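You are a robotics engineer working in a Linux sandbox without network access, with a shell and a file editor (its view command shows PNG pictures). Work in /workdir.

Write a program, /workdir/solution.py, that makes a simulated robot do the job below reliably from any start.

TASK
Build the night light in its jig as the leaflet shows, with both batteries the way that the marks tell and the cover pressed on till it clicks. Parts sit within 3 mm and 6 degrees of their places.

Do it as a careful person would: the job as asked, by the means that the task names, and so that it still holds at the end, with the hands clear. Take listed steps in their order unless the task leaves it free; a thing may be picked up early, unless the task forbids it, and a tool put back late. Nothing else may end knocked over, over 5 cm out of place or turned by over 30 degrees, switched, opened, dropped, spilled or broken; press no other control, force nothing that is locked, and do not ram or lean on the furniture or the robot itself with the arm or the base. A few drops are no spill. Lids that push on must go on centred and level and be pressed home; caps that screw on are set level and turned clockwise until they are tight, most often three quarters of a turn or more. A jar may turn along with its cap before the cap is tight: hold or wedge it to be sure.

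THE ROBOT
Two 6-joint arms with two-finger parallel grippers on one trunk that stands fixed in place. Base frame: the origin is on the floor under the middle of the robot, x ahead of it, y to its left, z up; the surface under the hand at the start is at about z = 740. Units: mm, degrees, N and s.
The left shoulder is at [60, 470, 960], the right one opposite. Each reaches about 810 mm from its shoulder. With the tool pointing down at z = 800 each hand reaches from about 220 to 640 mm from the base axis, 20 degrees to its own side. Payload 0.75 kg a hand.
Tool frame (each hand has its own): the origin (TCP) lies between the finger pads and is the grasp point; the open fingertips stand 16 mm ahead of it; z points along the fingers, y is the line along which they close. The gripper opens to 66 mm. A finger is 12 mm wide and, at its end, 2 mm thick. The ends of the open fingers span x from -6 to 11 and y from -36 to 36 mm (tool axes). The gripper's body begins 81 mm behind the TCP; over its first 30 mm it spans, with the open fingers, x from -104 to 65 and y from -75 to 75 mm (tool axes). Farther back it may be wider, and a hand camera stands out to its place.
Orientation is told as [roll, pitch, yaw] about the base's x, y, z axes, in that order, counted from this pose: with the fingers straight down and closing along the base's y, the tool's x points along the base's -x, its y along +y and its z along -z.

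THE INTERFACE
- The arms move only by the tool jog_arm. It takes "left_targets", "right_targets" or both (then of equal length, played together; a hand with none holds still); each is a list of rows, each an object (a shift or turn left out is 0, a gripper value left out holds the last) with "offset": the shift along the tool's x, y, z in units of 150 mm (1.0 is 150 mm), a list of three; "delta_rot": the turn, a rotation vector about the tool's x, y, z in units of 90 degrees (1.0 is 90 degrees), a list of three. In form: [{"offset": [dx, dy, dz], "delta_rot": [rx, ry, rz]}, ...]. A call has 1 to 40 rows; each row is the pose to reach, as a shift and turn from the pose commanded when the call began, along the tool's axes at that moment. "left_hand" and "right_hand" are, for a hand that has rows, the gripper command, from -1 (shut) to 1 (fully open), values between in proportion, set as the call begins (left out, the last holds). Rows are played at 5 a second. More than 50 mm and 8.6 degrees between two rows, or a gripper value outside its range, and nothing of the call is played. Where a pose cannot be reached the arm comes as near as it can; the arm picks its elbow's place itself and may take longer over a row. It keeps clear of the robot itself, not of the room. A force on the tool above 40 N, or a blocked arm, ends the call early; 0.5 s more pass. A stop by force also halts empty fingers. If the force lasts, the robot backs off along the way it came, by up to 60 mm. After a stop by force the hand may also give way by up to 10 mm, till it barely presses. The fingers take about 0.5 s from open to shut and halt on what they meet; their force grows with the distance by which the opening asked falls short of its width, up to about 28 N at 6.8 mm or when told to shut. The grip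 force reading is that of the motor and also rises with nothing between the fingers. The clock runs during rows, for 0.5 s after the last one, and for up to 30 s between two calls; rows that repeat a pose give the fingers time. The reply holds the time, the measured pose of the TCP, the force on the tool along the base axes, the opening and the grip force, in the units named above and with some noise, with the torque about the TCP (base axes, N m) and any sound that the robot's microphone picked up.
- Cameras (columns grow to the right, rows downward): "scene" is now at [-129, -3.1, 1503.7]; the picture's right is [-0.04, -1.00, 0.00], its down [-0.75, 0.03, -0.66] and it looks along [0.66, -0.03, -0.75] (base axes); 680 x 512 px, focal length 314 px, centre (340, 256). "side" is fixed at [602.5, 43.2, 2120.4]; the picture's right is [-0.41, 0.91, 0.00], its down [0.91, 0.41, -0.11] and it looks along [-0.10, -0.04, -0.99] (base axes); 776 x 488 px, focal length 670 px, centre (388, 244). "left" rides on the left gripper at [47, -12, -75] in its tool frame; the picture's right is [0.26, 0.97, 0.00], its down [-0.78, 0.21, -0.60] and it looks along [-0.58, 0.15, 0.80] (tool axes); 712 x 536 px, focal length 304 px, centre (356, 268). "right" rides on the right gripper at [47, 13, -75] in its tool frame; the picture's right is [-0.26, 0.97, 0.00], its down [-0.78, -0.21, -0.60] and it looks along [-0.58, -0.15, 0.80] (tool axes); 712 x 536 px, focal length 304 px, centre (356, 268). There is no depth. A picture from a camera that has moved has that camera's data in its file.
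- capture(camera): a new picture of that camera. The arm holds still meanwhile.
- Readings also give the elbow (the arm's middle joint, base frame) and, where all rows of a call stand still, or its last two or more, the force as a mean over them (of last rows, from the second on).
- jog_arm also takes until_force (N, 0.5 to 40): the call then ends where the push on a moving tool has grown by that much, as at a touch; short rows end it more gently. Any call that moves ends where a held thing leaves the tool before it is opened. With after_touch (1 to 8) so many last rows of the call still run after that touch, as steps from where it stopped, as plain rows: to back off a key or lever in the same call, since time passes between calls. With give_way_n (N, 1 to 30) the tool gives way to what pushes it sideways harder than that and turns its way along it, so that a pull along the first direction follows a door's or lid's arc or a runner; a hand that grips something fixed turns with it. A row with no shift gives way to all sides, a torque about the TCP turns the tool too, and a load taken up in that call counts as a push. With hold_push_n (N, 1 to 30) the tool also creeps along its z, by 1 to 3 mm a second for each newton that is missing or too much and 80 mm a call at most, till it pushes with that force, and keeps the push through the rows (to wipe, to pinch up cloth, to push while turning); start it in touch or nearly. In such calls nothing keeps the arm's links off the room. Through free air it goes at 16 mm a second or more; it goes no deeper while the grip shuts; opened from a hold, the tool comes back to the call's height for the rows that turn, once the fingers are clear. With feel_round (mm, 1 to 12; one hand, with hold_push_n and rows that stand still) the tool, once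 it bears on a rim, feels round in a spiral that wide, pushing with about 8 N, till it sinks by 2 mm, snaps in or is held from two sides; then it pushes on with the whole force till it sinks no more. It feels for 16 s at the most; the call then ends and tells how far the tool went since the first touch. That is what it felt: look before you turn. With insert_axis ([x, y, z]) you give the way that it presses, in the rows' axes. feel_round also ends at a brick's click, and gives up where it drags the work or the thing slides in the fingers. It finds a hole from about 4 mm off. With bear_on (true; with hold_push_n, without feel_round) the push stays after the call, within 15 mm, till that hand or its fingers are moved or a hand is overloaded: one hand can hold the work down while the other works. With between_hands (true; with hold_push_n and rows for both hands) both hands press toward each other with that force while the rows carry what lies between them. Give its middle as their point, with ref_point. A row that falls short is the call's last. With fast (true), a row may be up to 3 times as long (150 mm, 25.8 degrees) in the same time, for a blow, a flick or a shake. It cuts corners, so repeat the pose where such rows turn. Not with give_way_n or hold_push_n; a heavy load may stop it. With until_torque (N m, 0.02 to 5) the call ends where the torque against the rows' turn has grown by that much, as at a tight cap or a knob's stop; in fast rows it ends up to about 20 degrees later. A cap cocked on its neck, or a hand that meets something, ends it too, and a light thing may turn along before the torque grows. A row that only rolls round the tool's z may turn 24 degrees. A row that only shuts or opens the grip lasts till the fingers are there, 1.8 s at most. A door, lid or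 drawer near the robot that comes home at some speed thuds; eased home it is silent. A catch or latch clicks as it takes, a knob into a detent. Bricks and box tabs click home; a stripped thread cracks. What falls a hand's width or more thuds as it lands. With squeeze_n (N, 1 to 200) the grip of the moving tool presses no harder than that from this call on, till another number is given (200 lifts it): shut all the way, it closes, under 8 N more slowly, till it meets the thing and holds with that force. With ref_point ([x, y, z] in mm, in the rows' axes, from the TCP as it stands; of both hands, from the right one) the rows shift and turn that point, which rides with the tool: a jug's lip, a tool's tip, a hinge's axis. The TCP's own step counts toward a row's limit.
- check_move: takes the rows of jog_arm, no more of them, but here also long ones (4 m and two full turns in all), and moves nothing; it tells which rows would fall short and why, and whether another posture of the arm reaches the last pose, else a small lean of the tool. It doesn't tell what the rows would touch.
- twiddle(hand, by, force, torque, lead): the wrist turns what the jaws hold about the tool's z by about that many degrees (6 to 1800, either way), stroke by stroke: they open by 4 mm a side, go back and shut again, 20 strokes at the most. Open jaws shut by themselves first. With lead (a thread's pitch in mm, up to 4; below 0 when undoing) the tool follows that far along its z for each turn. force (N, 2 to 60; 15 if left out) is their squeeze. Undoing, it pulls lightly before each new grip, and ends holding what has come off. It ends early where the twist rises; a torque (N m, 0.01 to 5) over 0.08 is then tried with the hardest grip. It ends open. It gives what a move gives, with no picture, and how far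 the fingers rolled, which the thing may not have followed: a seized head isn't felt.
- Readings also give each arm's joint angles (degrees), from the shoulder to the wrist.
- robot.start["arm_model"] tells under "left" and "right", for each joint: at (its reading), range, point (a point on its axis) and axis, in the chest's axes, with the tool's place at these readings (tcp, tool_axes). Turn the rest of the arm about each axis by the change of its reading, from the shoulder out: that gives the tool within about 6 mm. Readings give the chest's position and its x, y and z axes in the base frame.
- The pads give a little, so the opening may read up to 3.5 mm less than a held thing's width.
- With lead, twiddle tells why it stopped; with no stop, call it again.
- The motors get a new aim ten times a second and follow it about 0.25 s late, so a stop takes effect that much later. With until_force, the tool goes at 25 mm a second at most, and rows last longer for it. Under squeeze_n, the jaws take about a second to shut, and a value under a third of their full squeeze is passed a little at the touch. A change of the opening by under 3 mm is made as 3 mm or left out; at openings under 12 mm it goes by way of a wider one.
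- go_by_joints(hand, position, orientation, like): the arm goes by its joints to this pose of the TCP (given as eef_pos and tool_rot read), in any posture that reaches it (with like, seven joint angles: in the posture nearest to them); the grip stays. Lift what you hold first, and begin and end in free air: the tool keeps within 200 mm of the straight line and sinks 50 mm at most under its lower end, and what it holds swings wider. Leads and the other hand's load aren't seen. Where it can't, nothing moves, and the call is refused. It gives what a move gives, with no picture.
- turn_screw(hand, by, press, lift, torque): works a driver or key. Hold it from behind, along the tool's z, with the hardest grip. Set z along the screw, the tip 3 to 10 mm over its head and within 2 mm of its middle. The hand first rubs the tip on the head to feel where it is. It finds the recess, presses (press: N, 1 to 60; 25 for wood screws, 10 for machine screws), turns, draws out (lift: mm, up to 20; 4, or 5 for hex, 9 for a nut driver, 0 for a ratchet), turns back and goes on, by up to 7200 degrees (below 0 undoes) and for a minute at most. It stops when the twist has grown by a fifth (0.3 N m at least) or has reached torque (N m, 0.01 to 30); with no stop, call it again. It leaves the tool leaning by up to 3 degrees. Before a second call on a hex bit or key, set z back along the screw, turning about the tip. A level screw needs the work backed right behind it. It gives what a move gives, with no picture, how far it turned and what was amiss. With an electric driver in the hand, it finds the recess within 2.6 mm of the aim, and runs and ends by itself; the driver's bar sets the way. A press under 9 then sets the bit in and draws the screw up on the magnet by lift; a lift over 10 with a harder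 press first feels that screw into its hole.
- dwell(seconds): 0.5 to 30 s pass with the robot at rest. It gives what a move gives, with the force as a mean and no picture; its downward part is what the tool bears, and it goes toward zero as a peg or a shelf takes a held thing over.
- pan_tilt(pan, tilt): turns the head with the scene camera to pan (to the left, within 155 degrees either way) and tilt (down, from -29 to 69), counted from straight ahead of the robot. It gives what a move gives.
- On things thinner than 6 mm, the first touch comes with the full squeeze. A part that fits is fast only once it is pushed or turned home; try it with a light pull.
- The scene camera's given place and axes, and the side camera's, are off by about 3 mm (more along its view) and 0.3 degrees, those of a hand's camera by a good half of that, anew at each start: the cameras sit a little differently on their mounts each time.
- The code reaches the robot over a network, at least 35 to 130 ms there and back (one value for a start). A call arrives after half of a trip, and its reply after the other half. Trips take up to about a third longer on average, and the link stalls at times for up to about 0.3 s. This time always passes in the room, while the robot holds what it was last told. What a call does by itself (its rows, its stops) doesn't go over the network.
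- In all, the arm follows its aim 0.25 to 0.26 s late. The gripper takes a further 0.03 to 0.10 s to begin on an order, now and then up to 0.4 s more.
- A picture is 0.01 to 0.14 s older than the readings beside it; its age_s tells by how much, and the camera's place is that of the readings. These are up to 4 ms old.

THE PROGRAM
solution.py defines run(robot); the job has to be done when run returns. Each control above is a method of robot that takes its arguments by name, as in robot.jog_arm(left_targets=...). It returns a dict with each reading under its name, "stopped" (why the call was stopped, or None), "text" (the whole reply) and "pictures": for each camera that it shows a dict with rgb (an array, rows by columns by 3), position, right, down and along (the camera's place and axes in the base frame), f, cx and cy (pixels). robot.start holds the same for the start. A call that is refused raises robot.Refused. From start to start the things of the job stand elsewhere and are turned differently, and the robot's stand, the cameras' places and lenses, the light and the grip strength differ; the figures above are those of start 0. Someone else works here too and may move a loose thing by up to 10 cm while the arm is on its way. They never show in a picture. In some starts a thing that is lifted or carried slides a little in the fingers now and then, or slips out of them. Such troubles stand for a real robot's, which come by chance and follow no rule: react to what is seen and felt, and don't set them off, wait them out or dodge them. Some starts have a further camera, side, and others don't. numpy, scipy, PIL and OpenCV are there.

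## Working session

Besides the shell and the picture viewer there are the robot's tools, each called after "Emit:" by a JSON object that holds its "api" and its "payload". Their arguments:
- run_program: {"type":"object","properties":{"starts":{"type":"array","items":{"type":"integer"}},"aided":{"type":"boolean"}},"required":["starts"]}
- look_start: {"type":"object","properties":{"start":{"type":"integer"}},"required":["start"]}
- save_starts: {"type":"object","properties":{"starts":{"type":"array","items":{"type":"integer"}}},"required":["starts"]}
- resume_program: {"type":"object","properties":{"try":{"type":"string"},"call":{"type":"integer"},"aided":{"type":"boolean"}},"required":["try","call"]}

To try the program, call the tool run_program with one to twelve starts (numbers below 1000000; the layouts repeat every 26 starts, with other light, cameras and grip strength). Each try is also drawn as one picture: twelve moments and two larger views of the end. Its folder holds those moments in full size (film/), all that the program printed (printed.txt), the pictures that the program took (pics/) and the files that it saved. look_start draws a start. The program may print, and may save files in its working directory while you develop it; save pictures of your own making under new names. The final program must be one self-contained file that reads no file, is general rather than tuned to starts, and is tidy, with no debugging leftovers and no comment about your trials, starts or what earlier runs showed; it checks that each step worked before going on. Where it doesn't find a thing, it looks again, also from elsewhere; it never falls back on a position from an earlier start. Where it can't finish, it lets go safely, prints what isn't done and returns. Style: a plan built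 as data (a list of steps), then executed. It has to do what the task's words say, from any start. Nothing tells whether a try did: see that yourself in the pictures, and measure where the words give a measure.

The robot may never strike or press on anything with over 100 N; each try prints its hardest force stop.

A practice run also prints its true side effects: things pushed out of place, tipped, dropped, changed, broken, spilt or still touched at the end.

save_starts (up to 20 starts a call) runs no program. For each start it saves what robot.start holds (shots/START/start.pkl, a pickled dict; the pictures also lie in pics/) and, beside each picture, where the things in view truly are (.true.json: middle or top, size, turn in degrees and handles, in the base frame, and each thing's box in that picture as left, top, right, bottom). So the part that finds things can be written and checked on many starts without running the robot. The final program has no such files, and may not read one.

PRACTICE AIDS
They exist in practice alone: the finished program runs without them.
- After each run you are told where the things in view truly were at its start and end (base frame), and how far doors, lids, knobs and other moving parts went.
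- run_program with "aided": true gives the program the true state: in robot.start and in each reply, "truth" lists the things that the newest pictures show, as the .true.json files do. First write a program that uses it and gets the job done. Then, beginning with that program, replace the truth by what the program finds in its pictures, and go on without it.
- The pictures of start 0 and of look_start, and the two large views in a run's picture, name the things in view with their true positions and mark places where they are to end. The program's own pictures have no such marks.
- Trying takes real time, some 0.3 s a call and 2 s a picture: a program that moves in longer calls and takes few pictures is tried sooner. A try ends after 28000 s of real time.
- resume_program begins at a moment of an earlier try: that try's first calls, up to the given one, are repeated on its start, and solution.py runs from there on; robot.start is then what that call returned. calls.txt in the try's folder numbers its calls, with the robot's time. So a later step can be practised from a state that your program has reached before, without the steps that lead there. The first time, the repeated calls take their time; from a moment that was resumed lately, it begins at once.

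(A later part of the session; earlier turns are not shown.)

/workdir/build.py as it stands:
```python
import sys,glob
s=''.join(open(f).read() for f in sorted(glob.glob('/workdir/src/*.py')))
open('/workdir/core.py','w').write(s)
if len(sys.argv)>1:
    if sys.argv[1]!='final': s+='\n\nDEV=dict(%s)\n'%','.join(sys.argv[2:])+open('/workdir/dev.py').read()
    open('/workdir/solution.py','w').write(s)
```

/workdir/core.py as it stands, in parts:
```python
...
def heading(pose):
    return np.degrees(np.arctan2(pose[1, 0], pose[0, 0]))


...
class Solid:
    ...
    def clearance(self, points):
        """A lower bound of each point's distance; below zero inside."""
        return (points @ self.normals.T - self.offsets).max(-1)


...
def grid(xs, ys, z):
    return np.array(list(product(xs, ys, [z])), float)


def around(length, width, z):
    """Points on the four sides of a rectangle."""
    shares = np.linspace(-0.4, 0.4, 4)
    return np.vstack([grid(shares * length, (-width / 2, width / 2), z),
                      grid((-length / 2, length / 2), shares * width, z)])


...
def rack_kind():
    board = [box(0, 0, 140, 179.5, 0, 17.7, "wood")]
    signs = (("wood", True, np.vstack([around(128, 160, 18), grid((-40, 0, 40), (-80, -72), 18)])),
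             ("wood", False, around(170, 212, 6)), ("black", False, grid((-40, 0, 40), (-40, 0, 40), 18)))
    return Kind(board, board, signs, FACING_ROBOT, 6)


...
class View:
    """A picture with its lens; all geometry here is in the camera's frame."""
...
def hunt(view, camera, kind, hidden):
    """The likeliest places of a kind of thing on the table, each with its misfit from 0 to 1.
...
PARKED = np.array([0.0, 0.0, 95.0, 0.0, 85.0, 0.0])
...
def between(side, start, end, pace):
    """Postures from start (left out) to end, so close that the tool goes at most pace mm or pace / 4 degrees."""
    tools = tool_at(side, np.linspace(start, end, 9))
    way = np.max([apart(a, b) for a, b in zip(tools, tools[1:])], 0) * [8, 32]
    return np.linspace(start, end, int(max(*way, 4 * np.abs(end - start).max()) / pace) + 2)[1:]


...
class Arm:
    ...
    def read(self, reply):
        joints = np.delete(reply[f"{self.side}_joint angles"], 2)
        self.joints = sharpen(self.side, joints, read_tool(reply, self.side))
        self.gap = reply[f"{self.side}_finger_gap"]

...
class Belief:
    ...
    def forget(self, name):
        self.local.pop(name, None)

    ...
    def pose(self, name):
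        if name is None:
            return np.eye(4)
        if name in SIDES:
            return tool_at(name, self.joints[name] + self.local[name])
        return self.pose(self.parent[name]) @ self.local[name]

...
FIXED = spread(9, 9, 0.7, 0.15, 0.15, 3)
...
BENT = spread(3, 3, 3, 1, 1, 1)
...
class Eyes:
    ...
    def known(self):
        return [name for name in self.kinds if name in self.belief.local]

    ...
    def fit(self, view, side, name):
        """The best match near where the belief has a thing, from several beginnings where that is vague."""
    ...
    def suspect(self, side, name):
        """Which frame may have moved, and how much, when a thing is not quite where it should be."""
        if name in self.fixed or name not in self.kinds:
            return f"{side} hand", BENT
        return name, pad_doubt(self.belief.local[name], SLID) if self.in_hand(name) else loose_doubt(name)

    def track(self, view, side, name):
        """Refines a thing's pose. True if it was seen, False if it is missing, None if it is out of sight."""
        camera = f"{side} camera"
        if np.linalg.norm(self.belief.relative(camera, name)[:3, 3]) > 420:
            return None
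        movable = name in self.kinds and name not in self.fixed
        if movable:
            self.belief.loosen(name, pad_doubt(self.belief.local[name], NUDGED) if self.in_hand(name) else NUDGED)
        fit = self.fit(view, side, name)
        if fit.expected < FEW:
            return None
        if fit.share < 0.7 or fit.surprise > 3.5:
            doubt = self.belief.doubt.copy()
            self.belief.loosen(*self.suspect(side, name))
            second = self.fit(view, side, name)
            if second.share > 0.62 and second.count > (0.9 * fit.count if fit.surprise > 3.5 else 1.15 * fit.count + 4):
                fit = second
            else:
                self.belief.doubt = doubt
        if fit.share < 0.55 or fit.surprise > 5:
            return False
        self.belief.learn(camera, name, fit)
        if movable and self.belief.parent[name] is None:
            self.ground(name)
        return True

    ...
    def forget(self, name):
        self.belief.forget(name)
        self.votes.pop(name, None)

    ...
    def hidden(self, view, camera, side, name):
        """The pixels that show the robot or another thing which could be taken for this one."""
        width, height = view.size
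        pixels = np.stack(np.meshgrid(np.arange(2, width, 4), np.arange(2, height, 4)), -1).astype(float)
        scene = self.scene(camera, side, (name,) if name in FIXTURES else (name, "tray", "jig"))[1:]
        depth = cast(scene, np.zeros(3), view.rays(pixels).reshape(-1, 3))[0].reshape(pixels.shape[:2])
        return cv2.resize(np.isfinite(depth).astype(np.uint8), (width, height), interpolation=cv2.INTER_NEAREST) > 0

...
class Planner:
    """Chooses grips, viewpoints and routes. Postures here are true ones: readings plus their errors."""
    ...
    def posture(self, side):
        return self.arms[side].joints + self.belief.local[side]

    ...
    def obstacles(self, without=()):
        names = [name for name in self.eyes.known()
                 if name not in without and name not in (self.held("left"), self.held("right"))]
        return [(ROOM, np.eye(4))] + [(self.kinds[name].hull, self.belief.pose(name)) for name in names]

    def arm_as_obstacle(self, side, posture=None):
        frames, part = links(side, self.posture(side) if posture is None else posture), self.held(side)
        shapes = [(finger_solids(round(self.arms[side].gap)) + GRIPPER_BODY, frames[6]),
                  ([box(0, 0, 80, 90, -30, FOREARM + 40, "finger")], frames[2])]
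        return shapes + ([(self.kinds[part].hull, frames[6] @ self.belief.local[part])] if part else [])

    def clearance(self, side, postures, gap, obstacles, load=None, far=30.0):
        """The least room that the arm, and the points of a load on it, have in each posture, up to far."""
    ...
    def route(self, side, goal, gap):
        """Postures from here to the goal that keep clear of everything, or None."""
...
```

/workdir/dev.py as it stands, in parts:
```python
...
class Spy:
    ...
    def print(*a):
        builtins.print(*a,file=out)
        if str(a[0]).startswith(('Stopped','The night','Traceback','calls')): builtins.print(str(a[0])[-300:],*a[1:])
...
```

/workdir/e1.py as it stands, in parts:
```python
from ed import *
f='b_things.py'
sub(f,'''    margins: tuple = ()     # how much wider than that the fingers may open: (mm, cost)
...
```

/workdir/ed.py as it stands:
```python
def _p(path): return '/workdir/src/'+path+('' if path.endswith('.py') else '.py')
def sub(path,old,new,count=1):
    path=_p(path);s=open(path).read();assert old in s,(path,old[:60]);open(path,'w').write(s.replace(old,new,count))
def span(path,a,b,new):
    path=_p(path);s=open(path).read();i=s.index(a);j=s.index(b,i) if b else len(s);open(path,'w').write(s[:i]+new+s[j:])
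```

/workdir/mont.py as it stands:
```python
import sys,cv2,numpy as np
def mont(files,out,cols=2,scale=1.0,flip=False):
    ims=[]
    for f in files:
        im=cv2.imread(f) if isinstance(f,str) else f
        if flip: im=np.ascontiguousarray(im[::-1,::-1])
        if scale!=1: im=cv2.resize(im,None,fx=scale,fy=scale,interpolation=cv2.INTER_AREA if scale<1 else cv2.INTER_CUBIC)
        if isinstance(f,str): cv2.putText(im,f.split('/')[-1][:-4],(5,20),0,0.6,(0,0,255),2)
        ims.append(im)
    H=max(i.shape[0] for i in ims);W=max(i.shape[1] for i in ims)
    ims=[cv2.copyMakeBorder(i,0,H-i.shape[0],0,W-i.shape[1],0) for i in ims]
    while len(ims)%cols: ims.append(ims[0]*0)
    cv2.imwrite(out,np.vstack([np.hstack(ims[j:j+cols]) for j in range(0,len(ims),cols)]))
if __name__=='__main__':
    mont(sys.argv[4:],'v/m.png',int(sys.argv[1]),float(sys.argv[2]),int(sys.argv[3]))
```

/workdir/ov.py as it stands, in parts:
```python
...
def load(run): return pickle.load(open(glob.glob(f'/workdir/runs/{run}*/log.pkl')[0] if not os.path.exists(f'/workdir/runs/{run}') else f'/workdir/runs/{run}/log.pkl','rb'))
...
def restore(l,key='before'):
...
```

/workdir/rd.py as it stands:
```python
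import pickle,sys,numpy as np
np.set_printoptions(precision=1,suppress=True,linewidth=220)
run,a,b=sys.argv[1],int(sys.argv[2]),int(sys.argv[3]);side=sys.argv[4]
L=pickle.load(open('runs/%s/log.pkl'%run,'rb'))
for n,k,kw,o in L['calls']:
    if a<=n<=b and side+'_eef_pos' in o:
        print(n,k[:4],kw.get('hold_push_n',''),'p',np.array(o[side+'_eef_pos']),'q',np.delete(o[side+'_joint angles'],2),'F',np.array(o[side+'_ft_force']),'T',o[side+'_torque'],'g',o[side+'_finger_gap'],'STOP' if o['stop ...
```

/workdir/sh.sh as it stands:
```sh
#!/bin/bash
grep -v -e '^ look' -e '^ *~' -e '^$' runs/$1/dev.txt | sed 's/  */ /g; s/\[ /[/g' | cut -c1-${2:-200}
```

```bash
cd /workdir && cat > t_sur.py <<'E'
from ov import *
import core,re
J={}
for p,ls in (((540,0),(0,2,4,9,10,11,18,21,22,23,24)),((540,-100),(1,3,5,7,12,17,19,20,25)),((590,0),(6,)),((590,-50),(8,14,15)),((540,50),(13,16))):
    for l in ls: J[l]=p
if not os.path.exists('sur.pkl'):
    D=[]
    for r in sorted(glob.glob('runs/0[12]*/log.pkl')):
        s=int(r.split('start')[1].split('/')[0]);l=pickle.load(open(r,'rb'))['looks'][0]
        if l['side']=='scene': D.append((s,l))
    pickle.dump(D,open('sur.pkl','wb'))
D=pickle.load(open('sur.pkl','rb'))
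def test(kind,show=False):
    E=[]
    for s,l in D:
        e,v,p=restore(l,'after');v=View(p);x,y=J[s%26];j=e.belief.pose('jig');t=e.belief.pose('tray')
        for n in e.known():
            if n not in('jig','tray'): e.belief.forget(n)
        pl=hunt(v,v.pose,kind,e.hidden(v,v.pose,None,'rack'))
        c,P=pl[0]
        E.append((P[0,3]-(j[0,3]+t[0,3]-10)/2-10,P[1,3]-j[1,3]+250,heading(P)-heading(j),c))
    E=np.array(E)
    if show: print(np.round(E[:,0]))
    print('mean',E.mean(0),'sd',E.std(0),'max',np.abs(E).max(0))
k=rack_kind();test(k,True)
import dataclasses
for pres,ab in [((np.vstack([around(128, 160, 18), grid((-40, 0, 40), (-80, -72), 18)])),np.vstack([around(170,212,6),grid((-50,-17,17,50),(-97,),0)])),
   (np.vstack([around(128, 160, 18), grid((-50,-17,17,50), (-90,), 5)]),np.vstack([around(170,212,6),grid((-50,-17,17,50),(-97,),0)])),
   (np.vstack([around(128, 160, 18), grid((-50,-25,0,25,50), (-90,), 5),grid((-50,-25,0,25,50), (-90,), 11)]),np.vstack([around(170,212,6),grid((-50,-25,0,25,50),(-96,-101),0)])),
   (np.vstack([grid((-64,64),(-70,-35,0,35,70),18), grid((-50,-25,0,25,50), (-90,), 5),grid((-50,-25,0,25,50), (-90,), 11)]),np.vstack([grid((-85,85),(-70,-35,0,35,70),6),grid((-50,-25,0,25,50),(-96,-101),0)])),
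   ]:
    test(dataclasses.replace(k,signs=(("wood",True,pres),("wood",False,ab),k.signs[2])),True)
E
python t_sur.py
```

```text
Traceback (most recent call last):
  File "/workdir/t_sur.py", line 9, in <module>
    s=int(r.split('start')[1].split('/')[0]);l=pickle.load(open(r,'rb'))['looks'][0]
                                               ~~~~~~~~~~~~~~~~~~~~~~~~~~~~~~~~~~^^^
IndexError: list index out of range
```

```bash
cd /workdir && sed -i "s/;l=pickle.load(open(r,'rb'))\['looks'\]\[0\]/;l=(pickle.load(open(r,'rb'))['looks'] or [dict(side=0)])[0]/" t_sur.py && python t_sur.py
```

```text
[  8. -17.   1.   7.   6. -17.   1. -14. -15. -17. -15.   3.   4.  -2.   7. -12.   6.   7.   5.   2. -14. -16. -17.   5. -17.  -8.   2. -16.]
mean [-4.77  2.59  1.52  0.15] sd [9.81 2.15 1.36 0.02] max [17.43  6.92  4.55  0.18]
[  8. -17.   1.   2.   6. -18.  -0. -13. -15. -17. -15.   2.  -3.  -5.   7. -12.  -6.   6.   5.  -6. -14. -16. -17.  -2. -17.  -9.  -9. -16.]
mean [-6.84  2.91  1.32  0.15] sd [8.64 1.76 1.29 0.02] max [17.53  6.9   4.27  0.18]
[ 9.  5.  3. 14.  7.  4.  8.  8.  7.  5.  5.  8.  6.  7.  7.  8.  8.  7.  5.  3.  7.  6.  5.  6.  6.  4.  9.  7.]
mean [6.74 1.13 1.52 0.14] sd [2.18 2.01 1.33 0.03] max [14.44  5.02  5.16  0.18]
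[ 9.  5.  2. 14.  8.  4.  8.  6.  5.  5.  5.  8.  6.  7.  7.  8.  8.  7.  5.  3.  6.  5.  5.  6.  6.  4.  9.  7.]
mean [6.35 1.06 1.38 0.12] sd [2.26 1.78 1.04 0.02] max [14.11  4.53  3.49  0.16]
[ 9.  5.  1. 11.  6.  3.  8.  3.  4.  5.  5.  8.  4.  7.  7.  9.  8.  7.  5.  3.  6.  3.  7.  6.  6.  4.  9.  7.]
mean [5.95 0.18 0.62 0.11] sd [2.22 1.51 0.95 0.02] max [10.56  3.88  3.05  0.15]
```

```bash
cd /workdir && python - <<'E'
import re
s=open('t_sur.py').read()
s=s[:s.index('k=rack_kind()')]+'''k=rack_kind()
import dataclasses
A=range(-50,51,25);B=range(-70,71,35)
for pz,ay in (((4,10),(-93,-98)),((5,11),(-92,-96)),((6,12),(-91,-95))):
    test(dataclasses.replace(k,signs=(("wood",True,np.vstack([grid((-64,64),B,18)]+[grid(A,(-90,),z) for z in pz])),("wood",False,np.vstack([grid((-85,85),B,6),grid(A,ay,0)])),k.signs[2])),True)
'''
open('t_sur.py','w').write(s)
E
python t_sur.py
```

```text
[ 9.  4.  1. 10.  6.  4.  8.  3.  5.  5.  5.  8.  3.  4.  7.  9.  6.  8.  5.  3.  6.  3.  6.  2.  6.  4.  9.  6.]
mean [5.51 0.39 0.62 0.14] sd [2.24 1.38 1.1  0.03] max [9.69 3.79 4.44 0.17]
[ 9.  4.  1.  9.  6. -1.  8.  3.  4.  1.  5.  5. -0.  4.  7.  4.  5.  7.  5.  3.  6.  2.  5.  1.  4.  4.  8.  3.]
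mean [4.4  0.04 0.38 0.15] sd [2.63 1.4  0.85 0.03] max [9.2  3.09 1.97 0.2 ]
[ 8. -1.  1.  8.  6. -2.  8.  3.  3. -0.  5.  3. -0.  3.  7.  7.  6.  7.  5.  2.  5.  2.  5. -0.  5.  4.  9.  4.]
mean [3.93 0.22 0.34 0.16] sd [2.93 1.23 1.03 0.02] max [8.66 2.68 3.   0.2 ]
```

```bash
cd /workdir && python - <<'E'
from ed import *
sub('b_things','''    signs = (("wood", True, np.vstack([around(128, 160, 18), grid((-40, 0, 40), (-80, -72), 18)])),
             ("wood", False, around(170, 212, 6)), ("black", False, grid((-40, 0, 40), (-40, 0, 40), 18)))
''','''    front, side = range(-50, 51, 25), range(-70, 71, 35)
    signs = (("wood", True, np.vstack([grid((-64, 64), side, 18), grid(front, (-90,), 5), grid(front, (-90,), 11)])),
             ("wood", False, np.vstack([grid((-85, 85), side, 6), grid(front, (-92, -96), 0)])),
             ("black", False, grid((-40, 0, 40), (-40, 0, 40), 18)))
''')
sub('f_eyes','''        if name in self.fixed or name not in self.kinds:
            return f"{side} hand", BENT
''','''        if name in ("tray", "rack"):
            return name, FIXED
        if name in self.fixed or name not in self.kinds:
            return f"{side} hand", BENT
''')
sub('f_eyes','(0.9 * fit.count if fit.surprise','(0.75 * fit.count if fit.surprise')
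E
python build.py dev; ./sh.sh 022_start37 200 | sed -n '/== 5/,/== 6/p'
```

```text
== 5 seat second battery #60
 - locate #60
 ?21 cover False 0.35 of 75 s3.5 / 0.41 of 75 s2.9 moved [0. 0. 0. 0. 0. 0.] vs truth [56.5 0.1 3.2] 7.9
 search 21 cover False 
 plan second battery right w50/61 cost 8.0 along -0 z -2 lean -12 cam up roll -6 REST [340. -180.] -60 (2 s)
 - pick #63
 ?whiter 0.06 look 24
 !#76 jog_arm stops so far: 1, the hardest at 46 N stopped in row 2 (right hand): the force on the tool passed its limit at 46 N (the readings are from after the stop); the commanded pose is now the m
 TROUBLE #76 the right arm was stopped: stopped in row 2 (right hand): the force on the tool passed its limit at 46 N (the readings are from after the stop); the commanded pose is now the measured one
 - locate #77
 ?25 second battery False 0.03 of 38 s0.0 / 0.21 of 30 s0.6 moved [0. 0. 0. 0. 0. 0.] vs truth [0.9 -30. -0.5] 3.5
 ?25 cover True 0.81 of 193 s3.8 / 0.80 of 196 s2.8 moved [-4. 29.9 -2.8 -0.2 -0.2 -8.6] vs truth [33.8 20. 0.4] -0.7
 search 25 second battery True [490.6 -5.5 756.7]
 ?whiter -0.05 look 26
 ?26 second battery True 0.62 of 40 s0.6 / 0.74 of 36 s0.4 moved [0.1 0. 0. -0. -0.8 1.7] vs truth [3. -4.3 7.3] 0.3
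 plan second battery left w14/25 cost 4.2 along -5 z -2 lean -12 cam up roll -12 REST [400. 0.] 180 (2 s)
 - pick #81
 ?27 second battery False 0.54 of 62 s1.9 / 0.77 of 52 s0.9 moved [0. 0. 0. 0. 0. 0.] vs truth [2.9 -4.4 7.3] 0.3
 TROUBLE #86 the second battery is not where it was
 - locate #86
 ?28 cover False 0.20 of 225 s0.7 / 0.19 of 194 s0.8 moved [0. 0. 0. 0. 0. 0.] vs truth [33.9 19.8 0.5] -0.7
 search 28 cover True [357.5 105.5 740.2]
 plan second battery left w50/61 cost 5.8 along -0 z -1 lean -24 cam up roll -6 REST [340. -60.] -30 (2 s)
 - pick #89
 ?29 second battery True 0.60 of 53 s1.4 / 0.77 of 53 s0.9 moved [1.5 -0.1 -3.3 -0. -6.7 0.3] vs truth [2.5 -1.3 -0.3] 0.5
 ?30 second battery True 0.70 of 57 s0.3 / 0.70 of 58 s0.1 moved [-0. 0. -0.2 -0. -0.1 0. ] vs truth [2.4 -1.2 -0.5] 0.5
 gap 48.4 F 33.6 off plan [-1.5 0.1 4.3 0.6 -7.1 -0.2]
 !#103 jog_arm stops so far: 1, the hardest at 46 N stopped in row 6 (left hand): the held thing left the tool; the commanded pose is now the measured one
 TROUBLE #103 the left arm was stopped: stopped in row 6 (left hand): the held thing left the tool; the commanded pose is now the measured one
 - release #104
 - locate #106
 plan second battery left w50/61 cost 6.7 along -0 z -3 lean -18 cam up roll 0 REST [340. -60.] 90 (3 s)
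 - pick #109
 ?whiter 0.07 look 35
 !#121 jog_arm stops so far: 2, the hardest at 46 N stopped in row 1 (left hand): the force on the tool passed its limit at 40 N (the readings are from after the stop); the commanded pose is now the m
 TROUBLE #121 the left arm was stopped: stopped in row 1 (left hand): the force on the tool passed its limit at 40 N (the readings are from after the stop); the commanded pose is now the measured one
 - locate #122
 ?36 tray True 0.68 of 27 s0.3 / 0.68 of 27 s0.1 moved [0. -0.1 0. -0. 0. 0. ] 
 ?36 second battery True 0.38 of 45 s0.3 / 0.82 of 44 s0.5 moved [-3.9 -0.1 -0.4 -0.1 -0.3 -0.5] vs truth [2.3 -1. -1. ] 0.1
 ?36 cover True 0.68 of 71 s0.4 / 0.99 of 69 s0.3 moved [0.6 1.6 -0.1 -0.2 0.1 -1.2] vs truth [2.4 -0.2 0.2] -0.3
 plan second battery left w50/61 cost 9.5 along -0 z -0 lean -36 cam down roll -12 REST [340. -120.] 60 (3 s)
 - pick #125
 gap 48.8 F 32.8 off plan [-2.2 -0. 2.1 -0.2 12.2 0. ]
 - lay_down #136
 ?40 jig True 0.64 of 112 s1.0 / 0.99 of 117 s2.3 moved [-3.4 -6.3 2.8 1. 0.3 0.9] vs truth [1.9 -1.3 1. ] -0.3
 - release #142
 - locate #144
 ?41 second battery True 0.67 of 36 s2.1 / 1.00 of 38 s0.9 moved [-1.2 4.5 1.8 0.4 -0.1 -0.2] vs truth [0.8 0.1 -0. ] -0.4
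 plan second battery right w14/25 cost 2.5 along -2 z -3 lean -24 cam up roll 0 (0 s)
 - pick #146
 TROUBLE #148 the left arm has no free way
 - locate #148
 TROUBLE #149 the left arm has no free way
 - locate #149
 plan second battery right w14/25 cost 2.5 along -2 z -3 lean -24 cam up roll 0 (0 s)
 - pick #152
 TROUBLE #154 the left arm has no free way
 - locate #154
 ?43 second battery True 0.59 of 33 s0.4 / 0.99 of 26 s0.9 moved [0.1 -0.1 -0. -0. -0. 0. ] vs truth [1.2 0.1 0. ] -0.3
 ?whiter 0.00 look 43
 plan second battery right w14/25 cost 2.4 along -2 z -3 lean -24 cam up roll 0 (0 s)
 - pick #157
 gap 12.4 F 32.7 off plan [-0.3 0. -2.1 0. -0.5 0. ]
 - insert #170
 ?51 second battery True 0.70 of 19 s0.1 / 0.64 of 18 s0.2 moved [0. -0. 0. -0. 0. -0.] vs truth [1.5 -1.5 -0.3] 0.0
 peck [-0.6 1. 0.3 -0.3 0.2 0. ]
 ?53 second battery True 0.64 of 19 s0.3 / 0.75 of 21 s0.2 moved [0.1 -0.1 0.1 -0. -0.3 0.1] vs truth [1.3 -2. 0.1] -0.2
 misfit 54 over -0.8 beside 0.9 [-0.6 0.5 -0.9 -0.6 -0. 0.2] vs truth [0.9 -2. -0.2] -0.2
 pushed (6, 11) False moved [-0.1 -0.7 -0.5]
 - release #191
 - locate #193
 misfit 56 over 0.5 beside 0.2 [-0. -0.1 0. 6.3 1.1 0. ] vs truth [1.2 -1.6 -0.1] -0.3
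 - press #195
 pushed (8, 14, 22, 30) False moved [0.7 2.1 -0.9]
 - locate #208
 misfit 60 over -1.1 beside 1.0 [-0.5 0.8 -1.3 6.5 -0.3 0.1] vs truth [1.1 -1.2 -0.4] -0.3
 - press #210
 pushed (8, 14, 22, 30) False moved [-0.3 0.6 -0.2]
 - locate #223
 misfit 64 over -1.1 beside 1.1 [-0.5 0.9 -1.2 6.7 -0.4 0.2] vs truth [1.1 -1.2 -0.4] -0.3
== 6 seat light bar #225
```

```bash
cd /workdir && python ov.py 022_start37 0 21 22 24 25 26 29 30 35 cols=3 scale=0.9; python rd.py 022_start37 70 78 right;  python rd.py 022_start37 95 104 left; python rd.py 022_start37 116 122 left; python - <<'E'
import pickle,numpy as np
L=pickle.load(open('runs/022_start37/log.pkl','rb'))
for i in (0,21,24,25,29,31,32,35,36,37):
    l=L['looks'][i];print(i,l['n'],[(t['name'][-7:],t['centre'],t['yaw'],t['tilt']) for t in l['truth'] if t['name'] in('battery','wooden cover')])
E
```

```text
70 jog_  p [478.  -11.4 784. ] q [  52.    58.6   49.5  -16.1   59.  -127.6] F [-0.8 -1.7  2.1] T [-0.12, 0.06, 0.0] g 60.8  
72 jog_  p [479.8  -9.1 770.6] q [  52.    60.1   49.3  -16.4   57.  -127.4] F [-4.  -5.9  2.9] T [-0.06, 0.14, 0.04] g 60.8  
73 jog_  p [479.  -10.6 768.8] q [  52.1   60.7   48.4  -16.5   58.4 -127. ] F [-12.2 -15.6   8. ] T [-0.11, -0.08, -0.07] g 61.6  
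74 jog_  p [479.2 -10.2 768.6] q [  52.2   60.8   48.2  -16.7   58.5 -126.7] F [-14.7 -17.   13. ] T [-0.29, -0.09, -0.18] g 62.0  
75 jog_  p [479.4 -10.  768.5] q [  52.2   60.9   48.   -16.9   58.6 -126.4] F [-12.8 -14.8  15.6] T [-0.57, -0.06, -0.37] g 62.4  
76 jog_  p [480.6  -4.4 771.1] q [  52.4   60.8   47.9  -17.    57.4 -125.9] F [-5.8 -6.8  0.8] T [0.09, -0.03, 0.03] g 18.4 STOP 
77 go_b  p [479.5  -4.8 771.4] q [  52.4   60.7   47.9  -16.8   57.6 -125.9] F [-1.8 -2.6 -0.6] T [0.04, -0.05, -0.02] g 0.0  
78 jog_  p [461.9 -11.2 844. ] q [  51.    49.2   55.4   -7.8   60.  -119.4] F [10.  13.  -2.5] T [0.0, -0.1, 0.16] g 0.0  
96 jog_  p [482.2  23.  775.2] q [  54.4   57.9   55.3  -30.2   55.4 -107.2] F [-6.1  8.2  3.3] T [-0.06, -0.02, -0.09] g 60.8  
98 jog_  p [482.8  20.9 763.2] q [  54.5   59.5   54.6  -30.9   54.5 -106.4] F [-6.4  9.8  4.6] T [0.01, 0.06, -0.07] g 60.8  
99 jog_  p [482.9  20.5 763.1] q [  54.6   59.7   54.3  -31.    54.7 -106.3] F [-12.1  15.5  10.2] T [-0.29, -0.17, -0.24] g 60.0  
100 jog_  p [482.9  20.4 763.1] q [  54.6   59.7   54.3  -31.1   54.8 -106.3] F [-10.3  13.8  12.6] T [-0.14, 0.0, -0.11] g 60.0  
101 jog_  p [483.1  19.8 763.1] q [  54.6   59.8   54.1  -31.2   54.8 -106.1] F [-16.4  18.5  18.5] T [-0.49, -0.1, -0.37] g 59.2  
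102 jog_  p [482.3  15.5 762.3] q [  55.    60.1   53.9  -31.8   54.1 -105.9] F [-7.6  9.6 12.8] T [0.12, -0.06, -0.07] g 48.4  
103 jog_  p [478.4  19.1 770.1] q [  54.8   58.6   54.8  -30.    55.6 -107.5] F [ 4.8 -7.  -1.9] T [0.15, 0.0, 0.0] g 0.0 STOP 
104 go_b  p [477.6  20.2 769.9] q [  54.8   58.7   54.7  -29.8   55.9 -107.5] F [-1.9  2.2 -0.9] T [-0.09, -0.11, 0.0] g 0.0  
117 jog_  p [483.9  37.7 766.8] q [  49.6   60.9   47.4  -13.7   64.2 -121.8] F [-9.8 10.2  3.8] T [0.01, 0.06, -0.04] g 60.8  
118 jog_  p [485.1  36.9 766.9] q [  49.7   60.9   47.5  -14.4   63.6 -121.1] F [-2.4  2.5  9.4] T [-0.17, 0.1, 0.04] g 60.4  
119 jog_  p [485.2  36.5 766.9] q [  49.8   61.1   47.1  -14.4   63.9 -121.1] F [-7.1  6.5 14.2] T [-0.08, 0.04, -0.12] g 59.6  
120 jog_  p [485.2  36.4 766.6] q [  49.8   61.1   47.1  -14.4   63.8 -121.1] F [-13.   13.8  17.1] T [-0.16, -0.02, -0.16] g 59.2  
121 jog_  p [485.3  32.1 768.3] q [  50.    61.    47.1  -14.5   63.1 -121.1] F [ 7.1 -9.3  2.8] T [0.28, 0.0, 0.1] g 47.2 STOP 
122 go_b  p [484.1  32.6 768.2] q [  50.1   61.    47.1  -14.4   63.4 -121.1] F [-6.2  7.3 -0.1] T [-0.06, -0.11, 0.06] g 48.8  
0 6 [('battery', [385.0, 226.0, 747.0], 133.0, 160), ('battery', [487.0, -14.0, 747.0], 94.0, 11), ('n cover', [404.0, 104.0, 766.0], 43.0, 3)]
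21 63 [('battery', [541.0, 29.0, 765.0], -90.0, 158), ('battery', [487.0, -14.0, 747.0], 94.0, 11), ('n cover', [355.0, 106.0, 761.0], 33.0, 0)]
24 71 [('battery', [541.0, 29.0, 765.0], -90.0, 158), ('battery', [487.0, -14.0, 747.0], 94.0, 11), ('n cover', [355.0, 106.0, 761.0], 33.0, 0)]
25 80 [('battery', [541.0, 29.0, 765.0], -90.0, 158), ('battery', [488.0, 15.0, 747.0], 90.0, 11), ('n cover', [355.0, 106.0, 761.0], 33.0, 0)]
29 93 [('battery', [541.0, 29.0, 765.0], -90.0, 158), ('battery', [488.0, 15.0, 747.0], 90.0, 11), ('n cover', [355.0, 106.0, 761.0], 33.0, 0)]
31 97 [('battery', [541.0, 29.0, 765.0], -90.0, 158), ('battery', [488.0, 15.0, 747.0], 90.0, 11), ('n cover', [355.0, 106.0, 761.0], 33.0, 0)]
32 109 [('battery', [541.0, 29.0, 765.0], -90.0, 158), ('battery', [488.0, 33.0, 747.0], 90.0, 11), ('n cover', [355.0, 106.0, 761.0], 33.0, 0)]
35 116 [('battery', [541.0, 29.0, 765.0], -90.0, 158), ('battery', [488.0, 33.0, 747.0], 90.0, 11), ('n cover', [355.0, 106.0, 761.0], 33.0, 0)]
36 125 [('battery', [541.0, 29.0, 765.0], -90.0, 158), ('battery', [488.0, 29.0, 747.0], 90.0, 11), ('n cover', [355.0, 106.0, 761.0], 33.0, 0)]
37 128 [('battery', [541.0, 29.0, 765.0], -90.0, 158), ('battery', [488.0, 29.0, 747.0], 90.0, 11), ('n cover', [355.0, 106.0, 761.0], 33.0, 0)]
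```

View /workdir/v/m.png

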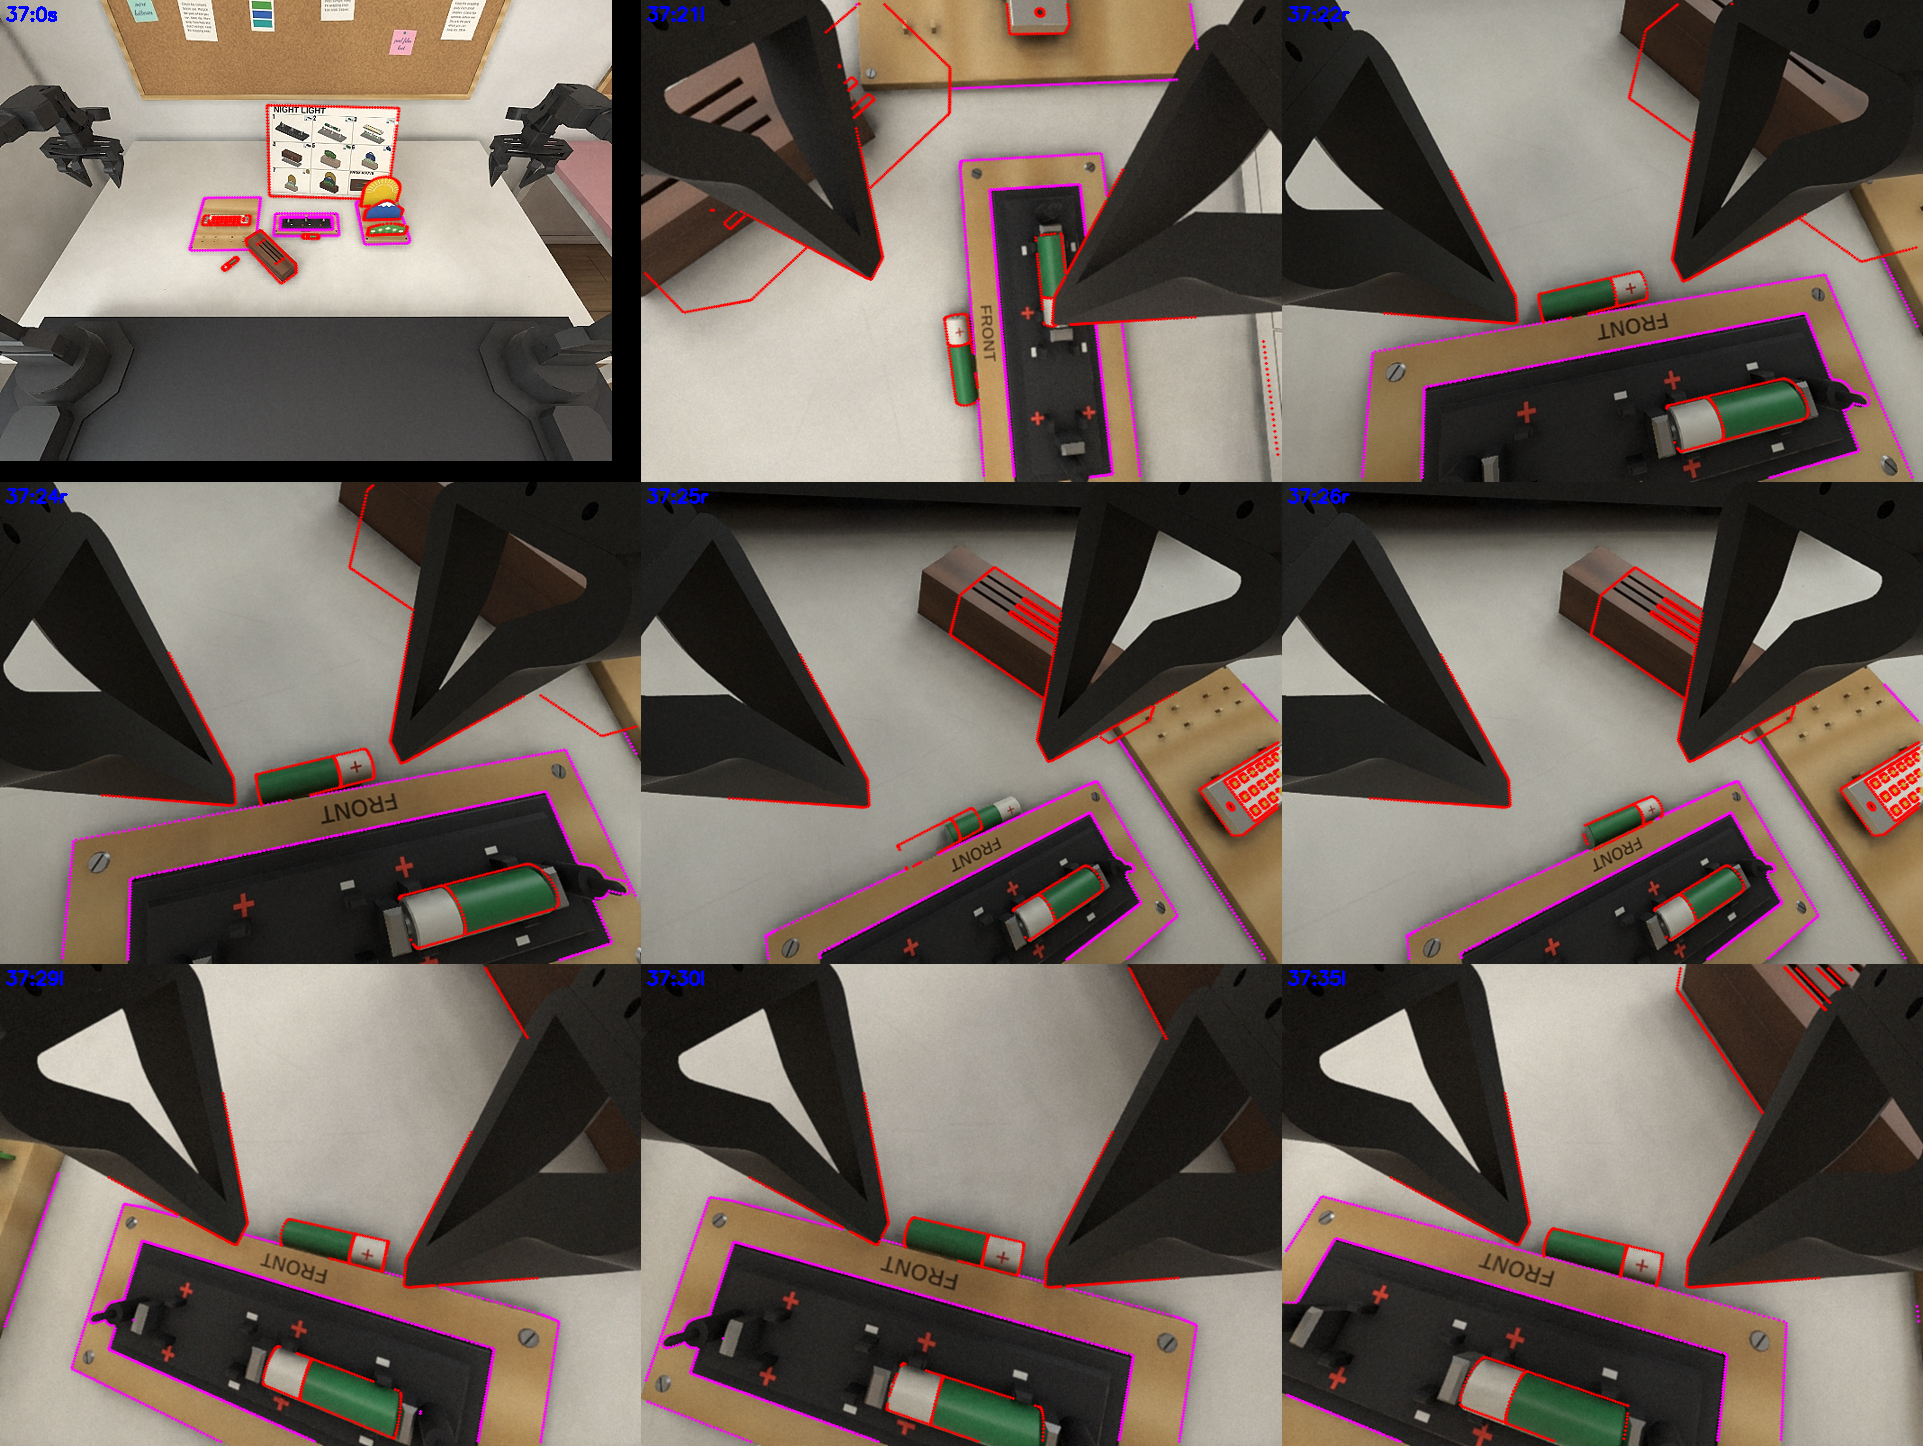

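```bash
cd /workdir && sed -n '/lay_down #136/,/insert #170/p' runs/022_start37/dev.txt | cut -c1-170; cat > t_r.py <<'E'
from ov import *
L=load('022_start37')['looks'];l=L[41];e,v,p=restore(l,'after');pl=Planner(e)
print(pl.posture('left'),pl.posture('right'),e.belief.pose('left')[:3,3],e.belief.pose('right')[:3,3])
side='left';ob=pl.obstacles();oa=pl.arm_as_obstacle('right')
print(pl.clearance(side,[pl.posture(side),PARKED],66,ob),pl.clearance(side,[pl.posture(side),PARKED],66,oa))
print(pl.route(side,PARKED,66) is None)
way=between(side,pl.posture(side),PARKED,24);print(np.round(pl.clearance(side,way,66,ob)),np.round(pl.clearance(side,way,66,oa)))
E
python t_r.py
```

```text
 - lay_down #136
   ~travel #137 left [ 332. -118.  793.] q [ 74.  54.  68. -62.  36.  90.]
 look 40 (#138) left
    ?40 jig True 0.64 of 112 s1.0 / 0.99 of 117 s2.3 moved [-3.4 -6.3  2.8  1.   0.3  0.9] vs truth [ 1.9 -1.3  1. ] -0.3
    ~40 second battery True 1.00 of 66 s0.8 moved [ 0.2 -1.1  0.1  1.8  0.1  0.1] vs truth [ 7.1 -0.2  1.8] 0.1
   ~trim [ 0.2  0.7 13.   0.1  0.2  0.3]
 - release #142
 - locate #144
   ~travel #145 right [ 351. -157.  835.] q [ 39.  24. 103.  20.  52.  27.]
 look 41 (#146) right
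    ?41 second battery True 0.67 of 36 s2.1 / 1.00 of 38 s0.9 moved [-1.2  4.5  1.8  0.4 -0.1 -0.2] vs truth [ 0.8  0.1 -0. ] -0.4
    ~whiter 0.27
    ~41 cover True 1.00 of 14 s0.9 moved [-0.2  0.2  0.7  0.1 -0.   0. ] vs truth [ 2.1 -0.1  0.3] -0.3
   plan second battery right w14/25 cost 2.5 along -2 z -3 lean -24 cam up roll 0  (0 s)
 - pick #146
   TROUBLE #148 the left arm has no free way
 - locate #148
   TROUBLE #149 the left arm has no free way
 - locate #149
   ~travel #150 right [ 347. -156.  838.] q [ 40.  24. 104.  20.  52.  28.]
 look 42 (#152) right
    ~42 second battery True 0.82 of 34 s0.3 moved [ 0.1 -0.  -0.   0.  -0.   0. ] vs truth [1.1 0.1 0. ] -0.4
    ~whiter 0.30
    ~42 cover True 1.00 of 13 s0.5 moved [ 0.   0.1  0.2  0.   0.  -0.1] vs truth [ 2.2 -0.1  0.3] -0.3
   plan second battery right w14/25 cost 2.5 along -2 z -3 lean -24 cam up roll 0  (0 s)
 - pick #152
   TROUBLE #154 the left arm has no free way
 - locate #154
   ~travel #155 right [ 345. -155.  839.] q [ 40.  24. 104.  20.  52.  28.]
 look 43 (#157) right
    ?43 second battery True 0.59 of 33 s0.4 / 0.99 of 26 s0.9 moved [ 0.1 -0.1 -0.  -0.  -0.   0. ] vs truth [1.2 0.1 0. ] -0.3
    ?whiter 0.00 look 43
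    ~43 cover True 0.96 of 34 s0.1 moved [ 0.  0. -0.  0. -0. -0.] vs truth [ 2.2 -0.   0.2] -0.3
   plan second battery right w14/25 cost 2.4 along -2 z -3 lean -24 cam up roll 0  (0 s)
 - pick #157
   ~travel #160 left [ 419.  469. 1036.] q [ 0.  0. 95.  0. 85.  0.]
   ~travel #161 right [ 333. -117.  785.] q [53. 49. 68. -3. 86. -6.]
 look 44 (#162) right
    ~44 second battery True 0.80 of 58 s1.7 moved [ 0.9  0.6 -0.  -0.  -0.1  0.1] vs truth [1.1 0.4 0. ] -0.4
    ~whiter 0.18
   ~trim [ 10.1   3.6 -15.4  -0.1   0.4  -0.4]
 look 45 (#164) right
    ~45 second battery True 0.95 of 62 s0.2 moved [ 0.  0. -0. -0. -0.  0.] vs truth [1.  0.4 0. ] -0.4
    ~whiter 0.14
   ~trim [  9.3   1.3 -16.7  -0.    0.3  -0. ]
 look 46 (#166) right
    ~46 second battery True 1.00 of 63 s0.6 moved [-0.1 -0.1 -0.1 -0.  -0.   0. ] vs truth [1.  0.4 0. ] -0.3
    ~whiter 0.13
   ~trim [ 0.3  0.4 -5.2  0.2 -0.4 -0. ]
   gap 12.4 F 32.7 off plan [-0.3  0.  -2.1  0.  -0.5  0. ]
 - insert #170
[ 75.31  55.4   69.06 -67.85  36.52  95.83] [ 39.7   24.2  103.26  20.34  52.1   26.88] [ 327.62 -116.66  783.46] [ 350.75 -157.46  834.68]
[ 2.09 30.  ] [-1.3 30. ]
True
[20. 30. 30. 30. 30. 30. 30. 30. 30. 30. 30. 30. 30. 30. 30. 30. 30. 30. 30. 30. 30. 30. 30. 30. 30. 30. 30. 30. 30. 30. 30. 30. 30. 30. 30. 30. 30. 30. 30. 30. 30. 30.] [-12. -16.  -5.  -7. -10.   2.   9.  17.  30.  30.  30.  30.  30.  30.  30.  30.  30.  30.  30.  30.  30.  30.  30.  30.  30.  30.  30.  30.  30.  30.  30.  30.  30.  30.  30.  30.  30.  30.  30.
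  30.  30.  30.]
```

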